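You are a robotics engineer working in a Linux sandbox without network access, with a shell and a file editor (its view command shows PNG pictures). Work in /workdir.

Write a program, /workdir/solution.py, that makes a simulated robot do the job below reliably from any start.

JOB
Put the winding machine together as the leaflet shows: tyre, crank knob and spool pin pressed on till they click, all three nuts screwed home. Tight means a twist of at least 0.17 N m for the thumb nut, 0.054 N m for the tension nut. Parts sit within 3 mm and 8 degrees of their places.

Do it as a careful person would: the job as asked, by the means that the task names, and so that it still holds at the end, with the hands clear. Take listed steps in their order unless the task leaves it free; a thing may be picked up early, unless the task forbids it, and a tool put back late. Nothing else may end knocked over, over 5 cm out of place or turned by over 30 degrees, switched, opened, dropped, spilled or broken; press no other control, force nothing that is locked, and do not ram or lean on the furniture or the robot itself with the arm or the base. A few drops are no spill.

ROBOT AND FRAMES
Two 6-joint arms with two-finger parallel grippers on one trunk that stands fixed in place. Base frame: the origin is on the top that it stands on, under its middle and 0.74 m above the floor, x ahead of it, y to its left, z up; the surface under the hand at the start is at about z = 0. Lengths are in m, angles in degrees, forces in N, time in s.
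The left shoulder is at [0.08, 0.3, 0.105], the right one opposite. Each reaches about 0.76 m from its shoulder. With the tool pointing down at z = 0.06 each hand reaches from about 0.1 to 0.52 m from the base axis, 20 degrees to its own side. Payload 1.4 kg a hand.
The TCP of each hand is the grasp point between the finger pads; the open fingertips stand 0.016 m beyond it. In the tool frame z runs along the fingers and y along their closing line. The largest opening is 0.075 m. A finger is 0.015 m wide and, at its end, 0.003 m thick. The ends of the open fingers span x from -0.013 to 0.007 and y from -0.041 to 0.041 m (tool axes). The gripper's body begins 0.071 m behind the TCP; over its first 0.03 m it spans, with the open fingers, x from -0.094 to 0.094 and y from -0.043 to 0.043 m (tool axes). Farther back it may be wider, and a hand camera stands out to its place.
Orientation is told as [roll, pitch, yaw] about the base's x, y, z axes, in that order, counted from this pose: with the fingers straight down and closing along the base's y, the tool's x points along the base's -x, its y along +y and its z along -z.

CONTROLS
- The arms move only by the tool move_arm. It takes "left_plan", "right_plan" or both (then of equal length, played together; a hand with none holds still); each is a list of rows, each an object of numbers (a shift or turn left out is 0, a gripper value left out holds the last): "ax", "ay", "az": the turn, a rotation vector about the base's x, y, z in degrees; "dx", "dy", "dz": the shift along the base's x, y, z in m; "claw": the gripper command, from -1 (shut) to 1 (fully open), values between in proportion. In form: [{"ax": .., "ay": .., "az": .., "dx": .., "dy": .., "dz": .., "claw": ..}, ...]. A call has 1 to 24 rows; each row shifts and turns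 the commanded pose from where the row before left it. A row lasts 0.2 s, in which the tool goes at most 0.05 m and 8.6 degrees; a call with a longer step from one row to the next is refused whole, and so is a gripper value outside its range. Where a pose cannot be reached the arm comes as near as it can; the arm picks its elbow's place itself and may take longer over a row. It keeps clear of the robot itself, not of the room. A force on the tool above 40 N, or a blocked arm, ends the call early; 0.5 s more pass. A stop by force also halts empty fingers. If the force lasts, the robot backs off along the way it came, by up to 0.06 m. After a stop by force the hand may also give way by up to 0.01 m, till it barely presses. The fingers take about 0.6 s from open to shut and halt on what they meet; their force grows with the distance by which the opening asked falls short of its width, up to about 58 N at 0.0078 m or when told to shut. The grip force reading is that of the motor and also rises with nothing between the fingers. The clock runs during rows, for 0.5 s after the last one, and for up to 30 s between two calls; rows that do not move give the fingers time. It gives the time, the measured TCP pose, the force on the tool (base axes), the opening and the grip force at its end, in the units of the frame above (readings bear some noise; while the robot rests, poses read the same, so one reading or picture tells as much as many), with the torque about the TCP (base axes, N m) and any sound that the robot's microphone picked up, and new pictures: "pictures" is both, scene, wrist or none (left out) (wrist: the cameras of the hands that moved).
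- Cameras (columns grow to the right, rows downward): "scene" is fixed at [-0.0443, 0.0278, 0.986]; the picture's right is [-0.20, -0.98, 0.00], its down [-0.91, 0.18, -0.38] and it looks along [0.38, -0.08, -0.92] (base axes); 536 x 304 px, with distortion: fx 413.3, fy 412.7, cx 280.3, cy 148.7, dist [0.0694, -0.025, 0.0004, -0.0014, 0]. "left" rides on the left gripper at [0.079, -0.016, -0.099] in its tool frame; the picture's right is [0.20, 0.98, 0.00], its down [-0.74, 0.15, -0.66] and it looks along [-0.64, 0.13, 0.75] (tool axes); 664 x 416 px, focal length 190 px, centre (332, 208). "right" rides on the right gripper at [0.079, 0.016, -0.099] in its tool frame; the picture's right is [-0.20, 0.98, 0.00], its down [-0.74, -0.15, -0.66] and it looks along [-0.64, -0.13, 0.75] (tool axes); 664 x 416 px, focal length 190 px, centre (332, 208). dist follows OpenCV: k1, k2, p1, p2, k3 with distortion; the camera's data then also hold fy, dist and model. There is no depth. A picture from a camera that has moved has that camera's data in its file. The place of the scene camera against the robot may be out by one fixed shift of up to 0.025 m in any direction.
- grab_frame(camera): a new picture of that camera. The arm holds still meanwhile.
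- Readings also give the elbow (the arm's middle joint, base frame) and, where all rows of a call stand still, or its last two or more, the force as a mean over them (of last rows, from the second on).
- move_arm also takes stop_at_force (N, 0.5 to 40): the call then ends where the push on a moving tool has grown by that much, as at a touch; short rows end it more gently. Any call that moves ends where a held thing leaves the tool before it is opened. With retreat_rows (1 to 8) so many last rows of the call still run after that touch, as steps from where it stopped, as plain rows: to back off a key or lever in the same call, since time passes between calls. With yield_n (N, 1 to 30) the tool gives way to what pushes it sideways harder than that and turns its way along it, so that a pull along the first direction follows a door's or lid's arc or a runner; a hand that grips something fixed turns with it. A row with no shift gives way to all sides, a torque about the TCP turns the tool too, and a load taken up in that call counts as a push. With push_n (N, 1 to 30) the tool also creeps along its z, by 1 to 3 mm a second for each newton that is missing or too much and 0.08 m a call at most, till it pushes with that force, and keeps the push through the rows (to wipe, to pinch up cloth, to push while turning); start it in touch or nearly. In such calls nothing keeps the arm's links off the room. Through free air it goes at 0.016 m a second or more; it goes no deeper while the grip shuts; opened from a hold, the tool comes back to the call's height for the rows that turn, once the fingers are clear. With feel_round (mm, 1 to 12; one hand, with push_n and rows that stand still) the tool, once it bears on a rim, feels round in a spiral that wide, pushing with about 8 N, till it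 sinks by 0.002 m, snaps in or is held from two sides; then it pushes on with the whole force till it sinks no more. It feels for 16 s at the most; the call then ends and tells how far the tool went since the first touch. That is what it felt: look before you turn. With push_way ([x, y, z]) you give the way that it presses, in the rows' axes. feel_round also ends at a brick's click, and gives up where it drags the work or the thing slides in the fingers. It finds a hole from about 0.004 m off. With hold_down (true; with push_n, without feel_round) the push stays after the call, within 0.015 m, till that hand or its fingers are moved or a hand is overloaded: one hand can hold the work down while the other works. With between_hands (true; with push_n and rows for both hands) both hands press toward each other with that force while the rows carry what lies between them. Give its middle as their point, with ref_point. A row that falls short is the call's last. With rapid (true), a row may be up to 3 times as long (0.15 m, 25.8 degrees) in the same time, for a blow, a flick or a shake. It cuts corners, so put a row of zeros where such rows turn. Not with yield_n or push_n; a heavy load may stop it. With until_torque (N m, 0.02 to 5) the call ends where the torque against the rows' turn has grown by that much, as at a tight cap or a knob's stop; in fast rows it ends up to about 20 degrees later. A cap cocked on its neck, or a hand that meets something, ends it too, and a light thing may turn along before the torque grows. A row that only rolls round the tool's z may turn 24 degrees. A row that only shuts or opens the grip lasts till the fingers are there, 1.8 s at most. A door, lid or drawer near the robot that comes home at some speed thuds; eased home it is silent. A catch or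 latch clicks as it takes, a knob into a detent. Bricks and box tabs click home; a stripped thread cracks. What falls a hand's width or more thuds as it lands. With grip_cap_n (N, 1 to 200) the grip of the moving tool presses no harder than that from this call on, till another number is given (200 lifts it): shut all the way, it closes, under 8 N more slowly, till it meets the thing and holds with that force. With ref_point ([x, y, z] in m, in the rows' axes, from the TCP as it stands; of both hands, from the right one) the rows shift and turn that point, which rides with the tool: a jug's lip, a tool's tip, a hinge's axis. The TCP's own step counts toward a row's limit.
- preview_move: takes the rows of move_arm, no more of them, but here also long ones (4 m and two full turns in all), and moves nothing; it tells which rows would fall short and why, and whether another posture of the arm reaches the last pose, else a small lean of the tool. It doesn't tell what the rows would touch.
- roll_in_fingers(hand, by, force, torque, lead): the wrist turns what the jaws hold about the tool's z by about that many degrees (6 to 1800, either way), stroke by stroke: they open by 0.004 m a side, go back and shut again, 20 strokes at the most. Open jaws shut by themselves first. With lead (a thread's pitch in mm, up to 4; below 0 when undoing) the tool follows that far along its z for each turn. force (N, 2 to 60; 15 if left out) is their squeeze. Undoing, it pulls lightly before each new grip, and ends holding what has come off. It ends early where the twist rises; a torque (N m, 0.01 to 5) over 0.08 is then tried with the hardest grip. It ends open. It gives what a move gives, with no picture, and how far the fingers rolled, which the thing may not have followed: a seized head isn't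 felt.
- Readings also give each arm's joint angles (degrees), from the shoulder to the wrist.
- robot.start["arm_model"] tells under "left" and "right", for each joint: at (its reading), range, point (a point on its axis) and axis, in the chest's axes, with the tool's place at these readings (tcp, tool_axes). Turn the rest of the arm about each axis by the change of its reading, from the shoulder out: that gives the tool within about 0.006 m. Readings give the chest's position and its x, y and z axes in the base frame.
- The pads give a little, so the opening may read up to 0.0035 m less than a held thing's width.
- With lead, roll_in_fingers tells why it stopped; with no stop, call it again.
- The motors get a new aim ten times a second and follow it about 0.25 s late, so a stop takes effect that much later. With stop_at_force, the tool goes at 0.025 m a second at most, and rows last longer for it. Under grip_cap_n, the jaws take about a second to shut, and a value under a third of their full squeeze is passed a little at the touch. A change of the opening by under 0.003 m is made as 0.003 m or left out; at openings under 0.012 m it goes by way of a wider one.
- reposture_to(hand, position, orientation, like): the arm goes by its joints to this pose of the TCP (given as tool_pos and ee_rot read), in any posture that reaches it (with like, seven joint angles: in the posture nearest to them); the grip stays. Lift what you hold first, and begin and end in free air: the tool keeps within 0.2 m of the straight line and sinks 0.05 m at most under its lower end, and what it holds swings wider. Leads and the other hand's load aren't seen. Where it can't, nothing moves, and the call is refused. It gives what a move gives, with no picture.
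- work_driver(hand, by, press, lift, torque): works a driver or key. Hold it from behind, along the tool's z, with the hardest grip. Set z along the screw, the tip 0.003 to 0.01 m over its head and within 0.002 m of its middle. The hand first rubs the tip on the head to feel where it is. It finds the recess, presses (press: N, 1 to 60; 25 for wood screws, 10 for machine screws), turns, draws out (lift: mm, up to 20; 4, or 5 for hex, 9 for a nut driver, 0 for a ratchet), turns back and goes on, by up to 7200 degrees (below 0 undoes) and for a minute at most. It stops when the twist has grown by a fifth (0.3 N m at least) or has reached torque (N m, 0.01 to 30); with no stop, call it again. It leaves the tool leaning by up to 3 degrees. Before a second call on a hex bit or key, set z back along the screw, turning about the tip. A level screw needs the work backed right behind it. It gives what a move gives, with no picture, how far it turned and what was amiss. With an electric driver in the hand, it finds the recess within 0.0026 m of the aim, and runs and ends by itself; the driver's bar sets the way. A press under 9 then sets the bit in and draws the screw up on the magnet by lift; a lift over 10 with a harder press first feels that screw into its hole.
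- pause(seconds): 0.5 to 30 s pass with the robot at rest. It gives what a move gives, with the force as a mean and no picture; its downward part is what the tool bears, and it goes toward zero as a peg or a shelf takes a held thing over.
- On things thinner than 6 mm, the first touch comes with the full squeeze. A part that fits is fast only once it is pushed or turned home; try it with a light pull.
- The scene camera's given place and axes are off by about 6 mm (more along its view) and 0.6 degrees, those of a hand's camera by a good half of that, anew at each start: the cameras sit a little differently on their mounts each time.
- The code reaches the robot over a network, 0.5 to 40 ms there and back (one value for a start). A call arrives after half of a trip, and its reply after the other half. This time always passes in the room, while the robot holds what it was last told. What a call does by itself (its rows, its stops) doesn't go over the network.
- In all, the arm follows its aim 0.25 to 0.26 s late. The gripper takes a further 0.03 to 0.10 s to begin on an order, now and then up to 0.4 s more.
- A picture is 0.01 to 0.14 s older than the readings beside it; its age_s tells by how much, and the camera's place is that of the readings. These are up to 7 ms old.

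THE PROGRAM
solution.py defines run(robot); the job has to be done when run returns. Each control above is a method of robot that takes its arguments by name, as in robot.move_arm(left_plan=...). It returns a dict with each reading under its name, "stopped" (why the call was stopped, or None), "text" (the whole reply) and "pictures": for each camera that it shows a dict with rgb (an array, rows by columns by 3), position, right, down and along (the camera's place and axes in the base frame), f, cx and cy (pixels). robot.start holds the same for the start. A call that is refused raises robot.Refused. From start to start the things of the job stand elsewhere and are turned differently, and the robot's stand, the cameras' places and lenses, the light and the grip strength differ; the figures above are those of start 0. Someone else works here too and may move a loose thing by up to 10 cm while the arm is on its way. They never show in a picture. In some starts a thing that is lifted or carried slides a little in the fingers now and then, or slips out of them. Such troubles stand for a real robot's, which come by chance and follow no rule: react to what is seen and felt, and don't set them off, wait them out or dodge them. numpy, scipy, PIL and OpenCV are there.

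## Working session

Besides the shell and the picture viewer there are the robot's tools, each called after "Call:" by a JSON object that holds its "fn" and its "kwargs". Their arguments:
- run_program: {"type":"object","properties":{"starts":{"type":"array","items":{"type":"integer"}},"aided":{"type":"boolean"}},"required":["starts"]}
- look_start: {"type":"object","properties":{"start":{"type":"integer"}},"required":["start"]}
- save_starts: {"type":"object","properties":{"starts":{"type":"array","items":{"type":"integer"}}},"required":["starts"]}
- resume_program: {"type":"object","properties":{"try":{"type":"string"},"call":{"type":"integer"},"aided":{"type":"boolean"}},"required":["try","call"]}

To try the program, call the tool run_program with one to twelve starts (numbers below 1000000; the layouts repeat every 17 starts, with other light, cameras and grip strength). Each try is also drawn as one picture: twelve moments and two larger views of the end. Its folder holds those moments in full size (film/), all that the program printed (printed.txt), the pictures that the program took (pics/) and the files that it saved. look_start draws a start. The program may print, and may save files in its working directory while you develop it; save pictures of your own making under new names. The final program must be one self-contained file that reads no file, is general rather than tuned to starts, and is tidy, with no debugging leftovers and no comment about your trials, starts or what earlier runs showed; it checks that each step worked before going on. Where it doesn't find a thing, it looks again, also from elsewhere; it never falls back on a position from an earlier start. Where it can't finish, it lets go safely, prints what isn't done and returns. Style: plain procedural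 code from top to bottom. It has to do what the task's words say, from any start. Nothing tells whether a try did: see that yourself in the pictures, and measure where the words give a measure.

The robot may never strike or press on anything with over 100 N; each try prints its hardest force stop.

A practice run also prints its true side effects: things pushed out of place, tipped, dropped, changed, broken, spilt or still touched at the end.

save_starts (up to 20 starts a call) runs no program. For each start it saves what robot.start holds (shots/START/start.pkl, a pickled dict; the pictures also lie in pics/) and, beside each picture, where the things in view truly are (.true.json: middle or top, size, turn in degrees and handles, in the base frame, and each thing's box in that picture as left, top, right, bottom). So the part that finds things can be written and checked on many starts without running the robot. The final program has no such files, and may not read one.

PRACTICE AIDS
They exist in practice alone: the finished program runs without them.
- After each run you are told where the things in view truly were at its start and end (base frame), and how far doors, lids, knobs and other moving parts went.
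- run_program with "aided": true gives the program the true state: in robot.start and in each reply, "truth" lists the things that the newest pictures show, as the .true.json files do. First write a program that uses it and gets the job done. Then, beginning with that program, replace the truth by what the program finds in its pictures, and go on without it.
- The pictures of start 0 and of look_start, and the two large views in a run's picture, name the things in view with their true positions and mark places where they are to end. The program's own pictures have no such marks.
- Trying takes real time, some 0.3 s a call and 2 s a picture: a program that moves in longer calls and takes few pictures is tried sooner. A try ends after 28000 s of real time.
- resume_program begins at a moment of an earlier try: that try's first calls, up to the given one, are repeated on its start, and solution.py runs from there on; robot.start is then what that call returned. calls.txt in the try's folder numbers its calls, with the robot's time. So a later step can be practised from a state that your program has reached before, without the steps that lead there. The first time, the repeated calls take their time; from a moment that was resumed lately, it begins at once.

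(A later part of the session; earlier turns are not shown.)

```bash
cd /workdir; ls; ls src dev; wc -l src/*.py dev/*.py
```

```text
dev
pics
runs
shots
solution.py
src
start0
tmp
dev:
__pycache__
build.py
core.py
exp.py
fitshape.py
geo.py
harness.py
kin.py
lib.py
meas.py
mont.py
partmodels.py
plate0.py
shapes.py
tmp_sv.py
viz.py

src:
p1_geo.py
p2_shapes.py
p3_see.py
p4_arm.py
p5_move.py
   149 src/p1_geo.py
    66 src/p2_shapes.py
   145 src/p3_see.py
   188 src/p4_arm.py
    91 src/p5_move.py
     3 dev/build.py
   647 dev/core.py
    52 dev/exp.py
    54 dev/fitshape.py
   212 dev/geo.py
    62 dev/harness.py
    33 dev/kin.py
    49 dev/lib.py
    44 dev/meas.py
    11 dev/mont.py
    24 dev/partmodels.py
    42 dev/plate0.py
     9 dev/shapes.py
    28 dev/tmp_sv.py
    19 dev/viz.py
  1928 total
```

```bash
cd /workdir; cat src/p1_geo.py src/p2_shapes.py src/p3_see.py
```

```text
import cv2
import numpy as np
from scipy.spatial import ConvexHull
from scipy.spatial.transform import Rotation

MM = 1e-3
X, Y, Z = np.eye(3)


def unit(v):
    return v / np.maximum(np.linalg.norm(v, axis=-1, keepdims=True), 1e-12)


def turn(axis, degrees):
    return cv2.Rodrigues(np.radians(degrees) * np.asarray(axis, float))[0]


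def rotvec(R):
    return Rotation.from_matrix(R).as_rotvec()


def frame(place=(0, 0, 0), R=None):
    T = np.eye(4)
    T[:3, 3] = place
    if R is not None:
        T[:3, :3] = R
    return T


def inv(T):
    return frame(-T[:3, :3].T @ T[:3, 3], T[:3, :3].T)


def carry(T, points):
    return np.asarray(points) @ T[:3, :3].T + T[:3, 3]


def nudged(T, twist, about=None):
    """T shifted by twist[:3] and turned by twist[3:] about a point (its own origin if none is given)."""
    about = T[:3, 3] if about is None else about
    R = cv2.Rodrigues(np.asarray(twist[3:], float))[0]
    return frame(about + twist[:3] + R @ (T[:3, 3] - about), R @ T[:3, :3])


def twist_between(A, B, about=None):
    """The twist that takes A to B."""
    about = A[:3, 3] if about is None else about
    D = B @ inv(A)
    return np.r_[carry(D, about) - about, rotvec(D[:3, :3])]


def cross(a, b):
    return a[..., [1, 2, 0]] * b[..., [2, 0, 1]] - a[..., [2, 0, 1]] * b[..., [1, 2, 0]]


def lathe(profile, at=(0, 0), step=1.5):
    """A turned solid; the profile (radius, height in mm) runs from its foot outward and up."""
    rz = np.array(profile, float) * MM
    centre = np.r_[np.array(at) * MM, 0]
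    along = np.roll(rz, -1, 0) - rz
    normal = unit(np.c_[along[:, 1], -along[:, 0]])
    edges, walls, rings = [], [], []
    for k, (r, z) in enumerate(rz):
        if r > 0:
            angle = np.linspace(0, 2 * np.pi, int(np.clip(2 * np.pi * r / (step * MM), 12, 90)), endpoint=False)
            out = np.c_[np.cos(angle), np.sin(angle), 0 * angle]
            before, after = normal[k - 1], normal[k]
            convex = np.full(len(out), before[0] * after[1] - before[1] * after[0] > 0)
            edges.append(np.c_[centre + r * out + z * Z, cross(Z, out), before[0] * out + before[1] * Z,
                               after[0] * out + after[1] * Z, convex])
        count = int(along[k, 1] / (step * MM) + 0.2)
        if r > 0 and count > 0:
            walls += [np.r_[centre[:2], rz[k] + along[k] * (i + 0.5) / count, normal[k]] for i in range(count)]
    levels = np.unique(rz[:, 1])
    for low, high in zip(levels, levels[1:]):
        ends = sorted(sorted(a[0] + d[0] * (z - a[1]) / d[1] for z in (low, high))
                      for a, d in zip(rz, along) if min(a[1], a[1] + d[1]) < (low + high) / 2 < max(a[1], a[1] + d[1]))
        rings += [np.r_[centre[:2], inner[1], outer[0], low, high] for inner, outer in zip(ends[::2], ends[1::2])]
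    return dict(edges=edges, walls=walls, rings=rings, hulls=[])


def loft(*sections, step=1.5):
    """A solid through convex sections (height, anticlockwise corners; in mm), from the lowest up."""
    rims = np.array([[(x, y, z) for x, y in corners] for z, corners in sections], float) * MM
    around = np.roll(rims, -1, 1) - rims
    sides = unit(cross(around[:-1] + around[1:], np.diff(rims, axis=0)))
    faces = np.concatenate([0 * sides[:1] - Z, sides, 0 * sides[:1] + Z])
    edges = []
    for level, k in np.ndindex(rims.shape[:2]):
        lines = [(around[level, k], faces[level, k], faces[level + 1, k])]
        if level < len(sides):
            lines.append((rims[level + 1, k] - rims[level, k], sides[level, k - 1], sides[level, k]))
        for run, one, other in lines:
            count = round(np.linalg.norm(run) / (step * MM))
            edges += [np.r_[rims[level, k] + run * (i + 0.5) / count, unit(run), one, other, 1] for i in range(count)]
    hulls = [np.unique(ConvexHull(np.vstack(pair)).equations.round(7), axis=0) for pair in zip(rims, rims[1:])]
    return dict(edges=edges, walls=[], rings=[], hulls=hulls)


def box(x0, x1, y0, y1):
    return [(x0, y0), (x1, y0), (x1, y1), (x0, y1)]


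def shape(*solids):
    whole = {key: [row for solid in solids for row in solid[key]] for key in ('edges', 'walls', 'rings', 'hulls')}
    for key, width in (('edges', 13), ('walls', 6), ('rings', 6)):
        whole[key] = np.vstack(whole[key] + [np.zeros((0, width))])
    return whole


def hidden(body, points, eye, slack=0.3 * MM):
    """Which points the body hides from the eye (all in the body's frame)."""
    ray = eye - points
    result = np.zeros(len(points), bool)
    if len(body['rings']):
        x, y, inner, outer, low, high = body['rings'].T
        dx, dy, dz = ray[:, :1], ray[:, 1:2], np.where(abs(ray[:, 2:]) < 1e-9, 1e-9, ray[:, 2:])
        px, py, pz = points[:, :1] - x, points[:, 1:2] - y, points[:, 2:]
        a, b = (low - pz) / dz, (high - pz) / dz
        enter, leave = np.maximum(np.minimum(a, b), 0.004), np.minimum(np.maximum(a, b), 1)
        nearest = np.clip(-(px * dx + py * dy) / (dx * dx + dy * dy + 1e-12), enter, leave)
        least, first, last = (np.hypot(px + t * dx, py + t * dy) for t in (nearest, enter, leave))
        result |= ((enter < leave) & (least < outer - slack) & (np.maximum(first, last) > inner + slack)).any(1)
    for hull in body['hulls']:
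        rate = ray @ hull[:, :3].T
        t = -(points @ hull[:, :3].T + hull[:, 3] + slack) / np.where(abs(rate) < 1e-12, 1e-12, rate)
        result |= np.where(rate < 0, t, 0).max(1) < np.where(rate >= 0, t, 1).min(1)
    return result


def contour(body, eye):
    """The body's edges that the eye sees: points, directions, and whether they lie on an outline."""
    edges = body['edges']
    to_eye = eye - edges[:, :3]
    front_a, front_b = (np.sum(to_eye * edges[:, k:k + 3], 1) > 0 for k in (6, 9))
    outline = (front_a != front_b) & (edges[:, 12] > 0)
    keep = outline | (front_a & front_b & (np.sum(edges[:, 6:9] * edges[:, 9:12], 1) < 0.75))
    points, ways, outlines = [edges[keep, :3]], [edges[keep, 3:6]], [outline[keep]]
    x, y, r, z, nr, nz = body['walls'].T
    cosine = (r - nz * (eye[2] - z) / nr) / (np.hypot(eye[0] - x, eye[1] - y) + 1e-9)
    for side in (-1, 1):
        angle = np.arctan2(eye[1] - y, eye[0] - x) + side * np.arccos(np.clip(cosine, -1, 1))
        seen = abs(cosine) < 1
        points.append(np.c_[x + r * np.cos(angle), y + r * np.sin(angle), z][seen])
        ways.append(np.c_[-nz * np.cos(angle), -nz * np.sin(angle), nr][seen])
        outlines.append(seen[seen])
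    points, ways, outlines = np.vstack(points), np.vstack(ways), np.concatenate(outlines)
    free = ~hidden(body, points, eye)
    return points[free], ways[free], outlines[free]
POSTS = dict(first=(-71.9, -22), second=(82, -22), spindle=(-25.5, -22), wheel=(26.1, -22), tension=(-44.9, 38), stub=(55, 42))
DECK = 13
DECK_OUTLINE = box(-101.2, 101.2, -65.4, 65.4)


def post(name, radius, top):
    return lathe([(0, DECK), (radius, DECK), (radius, top - 1.5), (radius - 1, top), (0, top)], POSTS[name])


BASE = shape(loft((2.3, box(-101.3, 101.3, -65.5, 65.5)), (DECK, DECK_OUTLINE), step=3),
             post('first', 2.9, 53), post('second', 2.9, 53), post('spindle', 2.8, 29.2), post('wheel', 2.8, 29.2), post('stub', 2.8, 21.2),
             lathe([(0, DECK), (7.8, DECK), (7.8, 20.9), (3.4, 20.9), (3.4, 33.3), (2.4, 34.3), (2.4, 43.4), (1.4, 44.6), (0, 44.6)],
                   POSTS['tension']))
FINGER_SECTIONS = [(-62, -62, 8.2, 3.5, 25), (-46, -45.2, 7.6, 2.3, 19.1), (-13.2, -29, 6.2, 0.3, 6.8),
                   (2.5, -18.2, 5.6, 0.15, 4.4), (16, -6.3, 5.1, 0, 2.3)]
FINGERS = {side: shape(loft(*[(z, [(far, side * 0.57), (near, side * (0.57 + bevel)), (near, side * (0.57 + thick)),
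                                   (far, side * (0.57 + thick))][::side])
                              for z, far, near, bevel, thick in FINGER_SECTIONS], step=2)) for side in (1, -1)}
PALM = shape(loft((-200, box(-62, 20, -68, 68)), (-60, box(-62, 20, -68, 68)), step=200))


def turned(*profile):
    return shape(lathe(profile))


def bore(radius, depth, at):
    """The upper rim of a round hole."""
    rim = lathe([(radius, depth), (radius, 0), (radius + 1, 0), (radius + 1, depth)], at)
    return dict(edges=rim['edges'][:1], walls=[], rings=[], hulls=[])


def square_bore(half, depth):
    """The upper rim of a square hole."""
    rims = np.array(loft((depth - 1, box(-half, half, -half, half)), (depth, box(-half, half, -half, half)))['edges'])
    rim = rims[rims[:, 2] > (depth - 0.1) * MM]
    rim[:, 6:9] *= -1
    return dict(edges=[rim], walls=[], rings=[], hulls=[])


def nut(radius, collar, hole):
    return turned((hole, 0), (collar, 0), (collar, 4.6), (radius, 4.6), (radius, 13.9), (hole, 13.9))


CRANK_HALF = [(-9.8, -5.3), (-8.5, -8.3), (-5.5, -9.6), (31.3, -7.2), (34.4, -5.9), (35.7, -2.9)]
CRANK_OUTLINE = CRANK_HALF + [(x, -y) for x, y in CRANK_HALF[::-1]]
CRANK_THROW = 27.9
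BAR_HOLES = dict(first=(-76.9, 3.2), spindle=(-30.6, 6.35), wheel=(21, 9.35), second=(76.9, 3.2))
BODIES = {
    'spindle': turned((0, 0.2), (10.9, 0.2), (10.9, 1.7), (7.95, 1.7), (7.95, 12.5), (5.95, 14.9), (5.95, 31.6), (2.55, 31.6),
                      (2.55, 44.8), (1.55, 46), (0, 46)),
    'tyre': turned((8.05, 1.2), (12.85, 1.2), (12.85, 8.6), (8.05, 8.6)),
    'wheel': shape(lathe([(0, 0.3), (37.7, 0.3), (37.7, 11.4), (31.8, 11.4), (31.8, 5.3), (11.7, 5.3), (8.85, 8.7), (8.85, 35.6), (0, 35.6)]),
                   loft((35.6, box(-4.5, 4.5, -4.5, 4.5)), (44.5, box(-4.5, 4.5, -4.5, 4.5)), (46, box(-3.5, 3.5, -3.5, 3.5)))),
    'spacer': turned((3.2, 0.5), (7.65, 0.5), (7.65, 19.5), (3.2, 19.5)),
    'bar': shape(loft((0.25, box(-90.9, 90.9, -15, 15)), (7.8, box(-90.9, 90.9, -15, 15)), step=2.5),
                 *[bore(radius, 7.8, (x, 0)) for x, radius in BAR_HOLES.values()]),
    'thumb nut': nut(11.9, 8.4, 2.9),
    'disc': turned((4.5, 0), (10.7, 0), (13, 3), (10.7, 6), (4.5, 6), (3.6, 5), (3.6, 1)),
    'tension nut': nut(10.6, 7.3, 2.5),
    'crank': shape(loft((0.2, CRANK_OUTLINE), (8.9, CRANK_OUTLINE)), square_bore(4.55, 8.9),
                   lathe([(0, 8.9), (3, 8.9), (3, 17.8), (2, 19), (0, 19)], (CRANK_THROW, 0))),
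    'knob': turned((3.9, 0.4), (6.5, 0.4), (6.8, 5.6), (8.35, 14), (8.2, 23), (5.7, 27.4), (0, 27.4), (0, 10), (3.9, 10)),
    'spool pin': turned((3.6, 0.2), (9.9, 0.2), (9.9, 11.7), (2.95, 11.7), (2.95, 54), (1.45, 57), (0, 57), (0, 9), (3.6, 9)),
    'bobbin': turned((3.1, 0.3), (10, 0.3), (10, 1), (4.35, 1), (4.35, 11), (10, 11), (10, 11.7), (3.1, 11.7)),
    'spool': turned((4, 0.7), (13.9, 0.7), (13.9, 3.2), (13.1, 3.2), (13.1, 39.9), (13.9, 39.9), (13.9, 42.4), (4, 42.4)),
}
def pixels(shot, points):
    local = (points - shot['pose'][:3, 3]) @ shot['pose'][:3, :3]
    return local[..., :2] / np.maximum(local[..., 2:], 1e-4) * shot['f'] + shot['centre']


def sample(image, uv, how=cv2.INTER_LINEAR):
    return cv2.remap(image, uv.astype(np.float32), None, how)


def in_picture(shot, uv, margin=3):
    height, width = shot['image'].shape[:2]
    return (uv[..., 0] > margin) & (uv[..., 1] > margin) & (uv[..., 0] < width - margin) & (uv[..., 1] < height - margin)


def visible_edges(shot, body, T, screens=()):
    """The body's edges in a shot: world points, pixels, normals in the picture, outline flags."""
    eye = shot['pose'][:3, 3]
    points, ways, outline = contour(body, carry(inv(T), eye))
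    points, ways = carry(T, points), ways @ T[:3, :3].T
    uv = pixels(shot, points)
    keep = in_picture(shot, uv)
    for screen, where in screens:
        back = inv(where)
        keep[keep] = ~hidden(screen, carry(back, points[keep]), carry(back, eye), -0.6 * MM)
    tangent = unit(pixels(shot, points + 0.1 * MM * ways) - uv)
    return points[keep], uv[keep], np.c_[tangent[:, 1], -tangent[:, 0]][keep], outline[keep]


def edge_offsets(shot, uv, normal, reach):
    """How far along each normal the likeliest edge lies, and how clear it is (0 to 1)."""
    s = np.arange(-round(4 * reach) - 2, round(4 * reach) + 3) / 2
    spots = uv[:, None] + s[:, None] * normal[:, None]
    gx, gy = sample(shot['gx'], spots, cv2.INTER_CUBIC), sample(shot['gy'], spots, cv2.INTER_CUBIC)
    nx, ny = normal.T.astype(np.float32)[:, :, None, None]
    across, along = ((gx * nx + gy * ny) ** 2).sum(2), ((gx * ny - gy * nx) ** 2).sum(2)
    clear = np.maximum(across - along, 0) / (across + along + shot['noise'])
    left, middle, right = (np.sqrt(across[:, k:k + len(s) - 2]) for k in range(3))
    peak = (middle >= left) & (middle >= right)
    merit = peak * clear[:, 1:-1] * np.sqrt(middle) * np.exp(-0.5 * (s[1:-1] / reach) ** 2)
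    rows, best = np.arange(len(uv)), merit.argmax(1)
    left, middle, right = left[rows, best], middle[rows, best], right[rows, best]
    offset = s[best + 1] + np.clip(0.25 * (right - left) / np.maximum(2 * middle - left - right, 1e-6), -0.25, 0.25)
    return offset, (merit[rows, best] > 0) * clear[rows, best + 1]


def pixel_gradient(shot, points, normal):
    """Pixels along the normal per metre that a point moves."""
    R = shot['pose'][:3, :3]
    local = (points - shot['pose'][:3, 3]) @ R
    return np.c_[normal, -np.sum(normal * local[:, :2], 1) / local[:, 2]] * shot['f'] / local[:, 2:] @ R.T


def develop(picture):
    """A picture with its colour gradients, and per pixel the direction (as a double angle) of a sharp edge there."""
    image = picture['rgb'].astype(np.float32)
    smooth = cv2.GaussianBlur(image, (0, 0), 0.5)
    gx, gy = (cv2.Scharr(smooth, cv2.CV_32F, *order, scale=1 / 32) for order in ((1, 0), (0, 1)))
    xx, yy, xy = (np.einsum('ijk,ijk->ij', a, b) for a, b in ((gx, gx), (gy, gy), (gx, gy)))
    noise = 8 * float(np.percentile((xx + yy)[::4, ::4], 35)) + 4
    slope = np.sqrt(xx + yy)
    ridge = np.clip(3 * (slope - 0.85 * cv2.GaussianBlur(slope, (0, 0), 1.5)) / (slope + noise ** 0.5), 0, 1)
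    edges = np.dstack([xx - yy, 2 * xy]) * (ridge / (xx + yy + noise / 4))[..., None]
    return dict(image=image, gx=gx, gy=gy, noise=noise, edges=edges, f=picture['f'], centre=np.array([picture['cx'], picture['cy']]) - 0.5)


def agreement(shot, body, T, screens, shifts):
    """For each shift of a body, how much of its edges lies along the picture's; and how much there is to see."""
    points, _, normal, outline = visible_edges(shot, body, T, screens)
    if len(points) < 4:
        return np.zeros(len(shifts)), 0
    worth = np.where(outline, 1, 0.6)
    wanted = np.c_[normal[:, 0] ** 2 - normal[:, 1] ** 2, 2 * normal[:, 0] * normal[:, 1]] * worth[:, None]
    field = sample(shot['edges'], pixels(shot, points + shifts[:, None]))
    return field.reshape(len(shifts), -1) @ wanted.ravel(), worth.sum()


def grid(x, y, z=0, step=0.6):
    """Shifts up to so many millimetres either way."""
    ticks = [np.arange(-round(reach / step), round(reach / step) + 1) * step * MM for reach in (x, y, z)]
    return np.stack(np.meshgrid(*ticks), -1).reshape(-1, 3)


def search(views, poses, shifts):
    """Of the poses, each with any of the shifts, the one whose edges agree best with the views; and how well."""
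    best = -1, poses[0]
    for T in poses:
        scores = [agreement(shot, body, T @ on, screens, shifts) for shot, body, on, screens in views]
        merit = sum(score for score, _ in scores) / (sum(count for _, count in scores) + 8)
        if merit.max() > best[0]:
            best = merit.max(), frame(shifts[merit.argmax()]) @ T
    return best[1], best[0]


def edge_terms(shot, body, T, reach, screens):
    """Normal equations for the twist of a body that lays its edges on the picture's, and the share that lie on them."""
    points, uv, normal, outline = visible_edges(shot, body, T, screens)
    if len(points) < 4:
        return np.zeros((6, 6)), np.zeros(6), np.zeros(2)
    offset, clear = edge_offsets(shot, uv, normal, reach)
    gradient = pixel_gradient(shot, points, normal)
    rates = np.c_[gradient, cross(points - T[:3, 3], gradient)]
    scatter = max(0.45, reach / 2)
    worth = np.where(outline, 1, 0.4)
    weight = worth * clear / (scatter + offset ** 2 / scatter) ** 2
    return rates.T @ (rates * weight[:, None]), rates.T @ (weight * offset), np.array([worth @ (clear / (1 + offset ** 2)), worth.sum()])


def settle(views, T, spread, reaches=(3, 2, 1.5, 1, 1), guess=None, wobble=None):
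    """Fits a pose to the edges in views (shot, body, pose of the body on T, screens); spread is its prior covariance.

    Gives the pose, the information that the edges hold on it, and the share of them that were found."""
    pose = T if guess is None else guess
    for reach in reaches:
        info, pull, found = np.zeros((6, 6)), np.zeros(6), np.zeros(2)
        for shot, body, on, screens in views:
            H, b, share = edge_terms(shot, body, pose @ on, reach, screens)
            lever = screws(np.tile(pose[:3, 3], (3, 1)), np.eye(3), (pose @ on)[:3, 3])
            lever = np.c_[np.eye(6)[:, :3], lever]
            H, b = lever.T @ H @ lever, lever.T @ b
            soften = np.eye(6) if wobble is None else np.linalg.inv(np.eye(6) + H @ wobble)
            info, pull, found = info + soften @ H, pull + soften @ b, found + share
        moved = twist_between(T, pose)
        pose = nudged(T, spread @ np.linalg.solve(np.eye(6) + info @ spread, pull + info @ moved))
    return pose, info, found[0] / (found[1] + 3)


def screws(points, axes, about):
    """As columns, the twists about a point that unit turns round the given axes cause."""
    return np.r_[cross(axes, about - points).T, axes.T]


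def spread_of(shift, tilt):
    """A pose covariance from deviations along (mm) and about (degrees) the three axes."""
    return np.diag(np.r_[np.broadcast_to(shift, 3) * MM, np.radians(np.broadcast_to(tilt, 3))] ** 2)


def greenness(image):
    red, green = image[..., 0], image[..., 1]
    return (green - red) / (green + red + 20)


def green_only(shot):
    """The shot with nothing in it but the base's green."""
    mask = np.clip((cv2.GaussianBlur(greenness(shot['image']), (0, 0), 1) - 0.04) * 12, 0, 1) * 200
    return dict(shot, **develop(dict(rgb=np.dstack([mask, mask]), f=shot['f'], cx=shot['centre'][0] + 0.5, cy=shot['centre'][1] + 0.5)))
```

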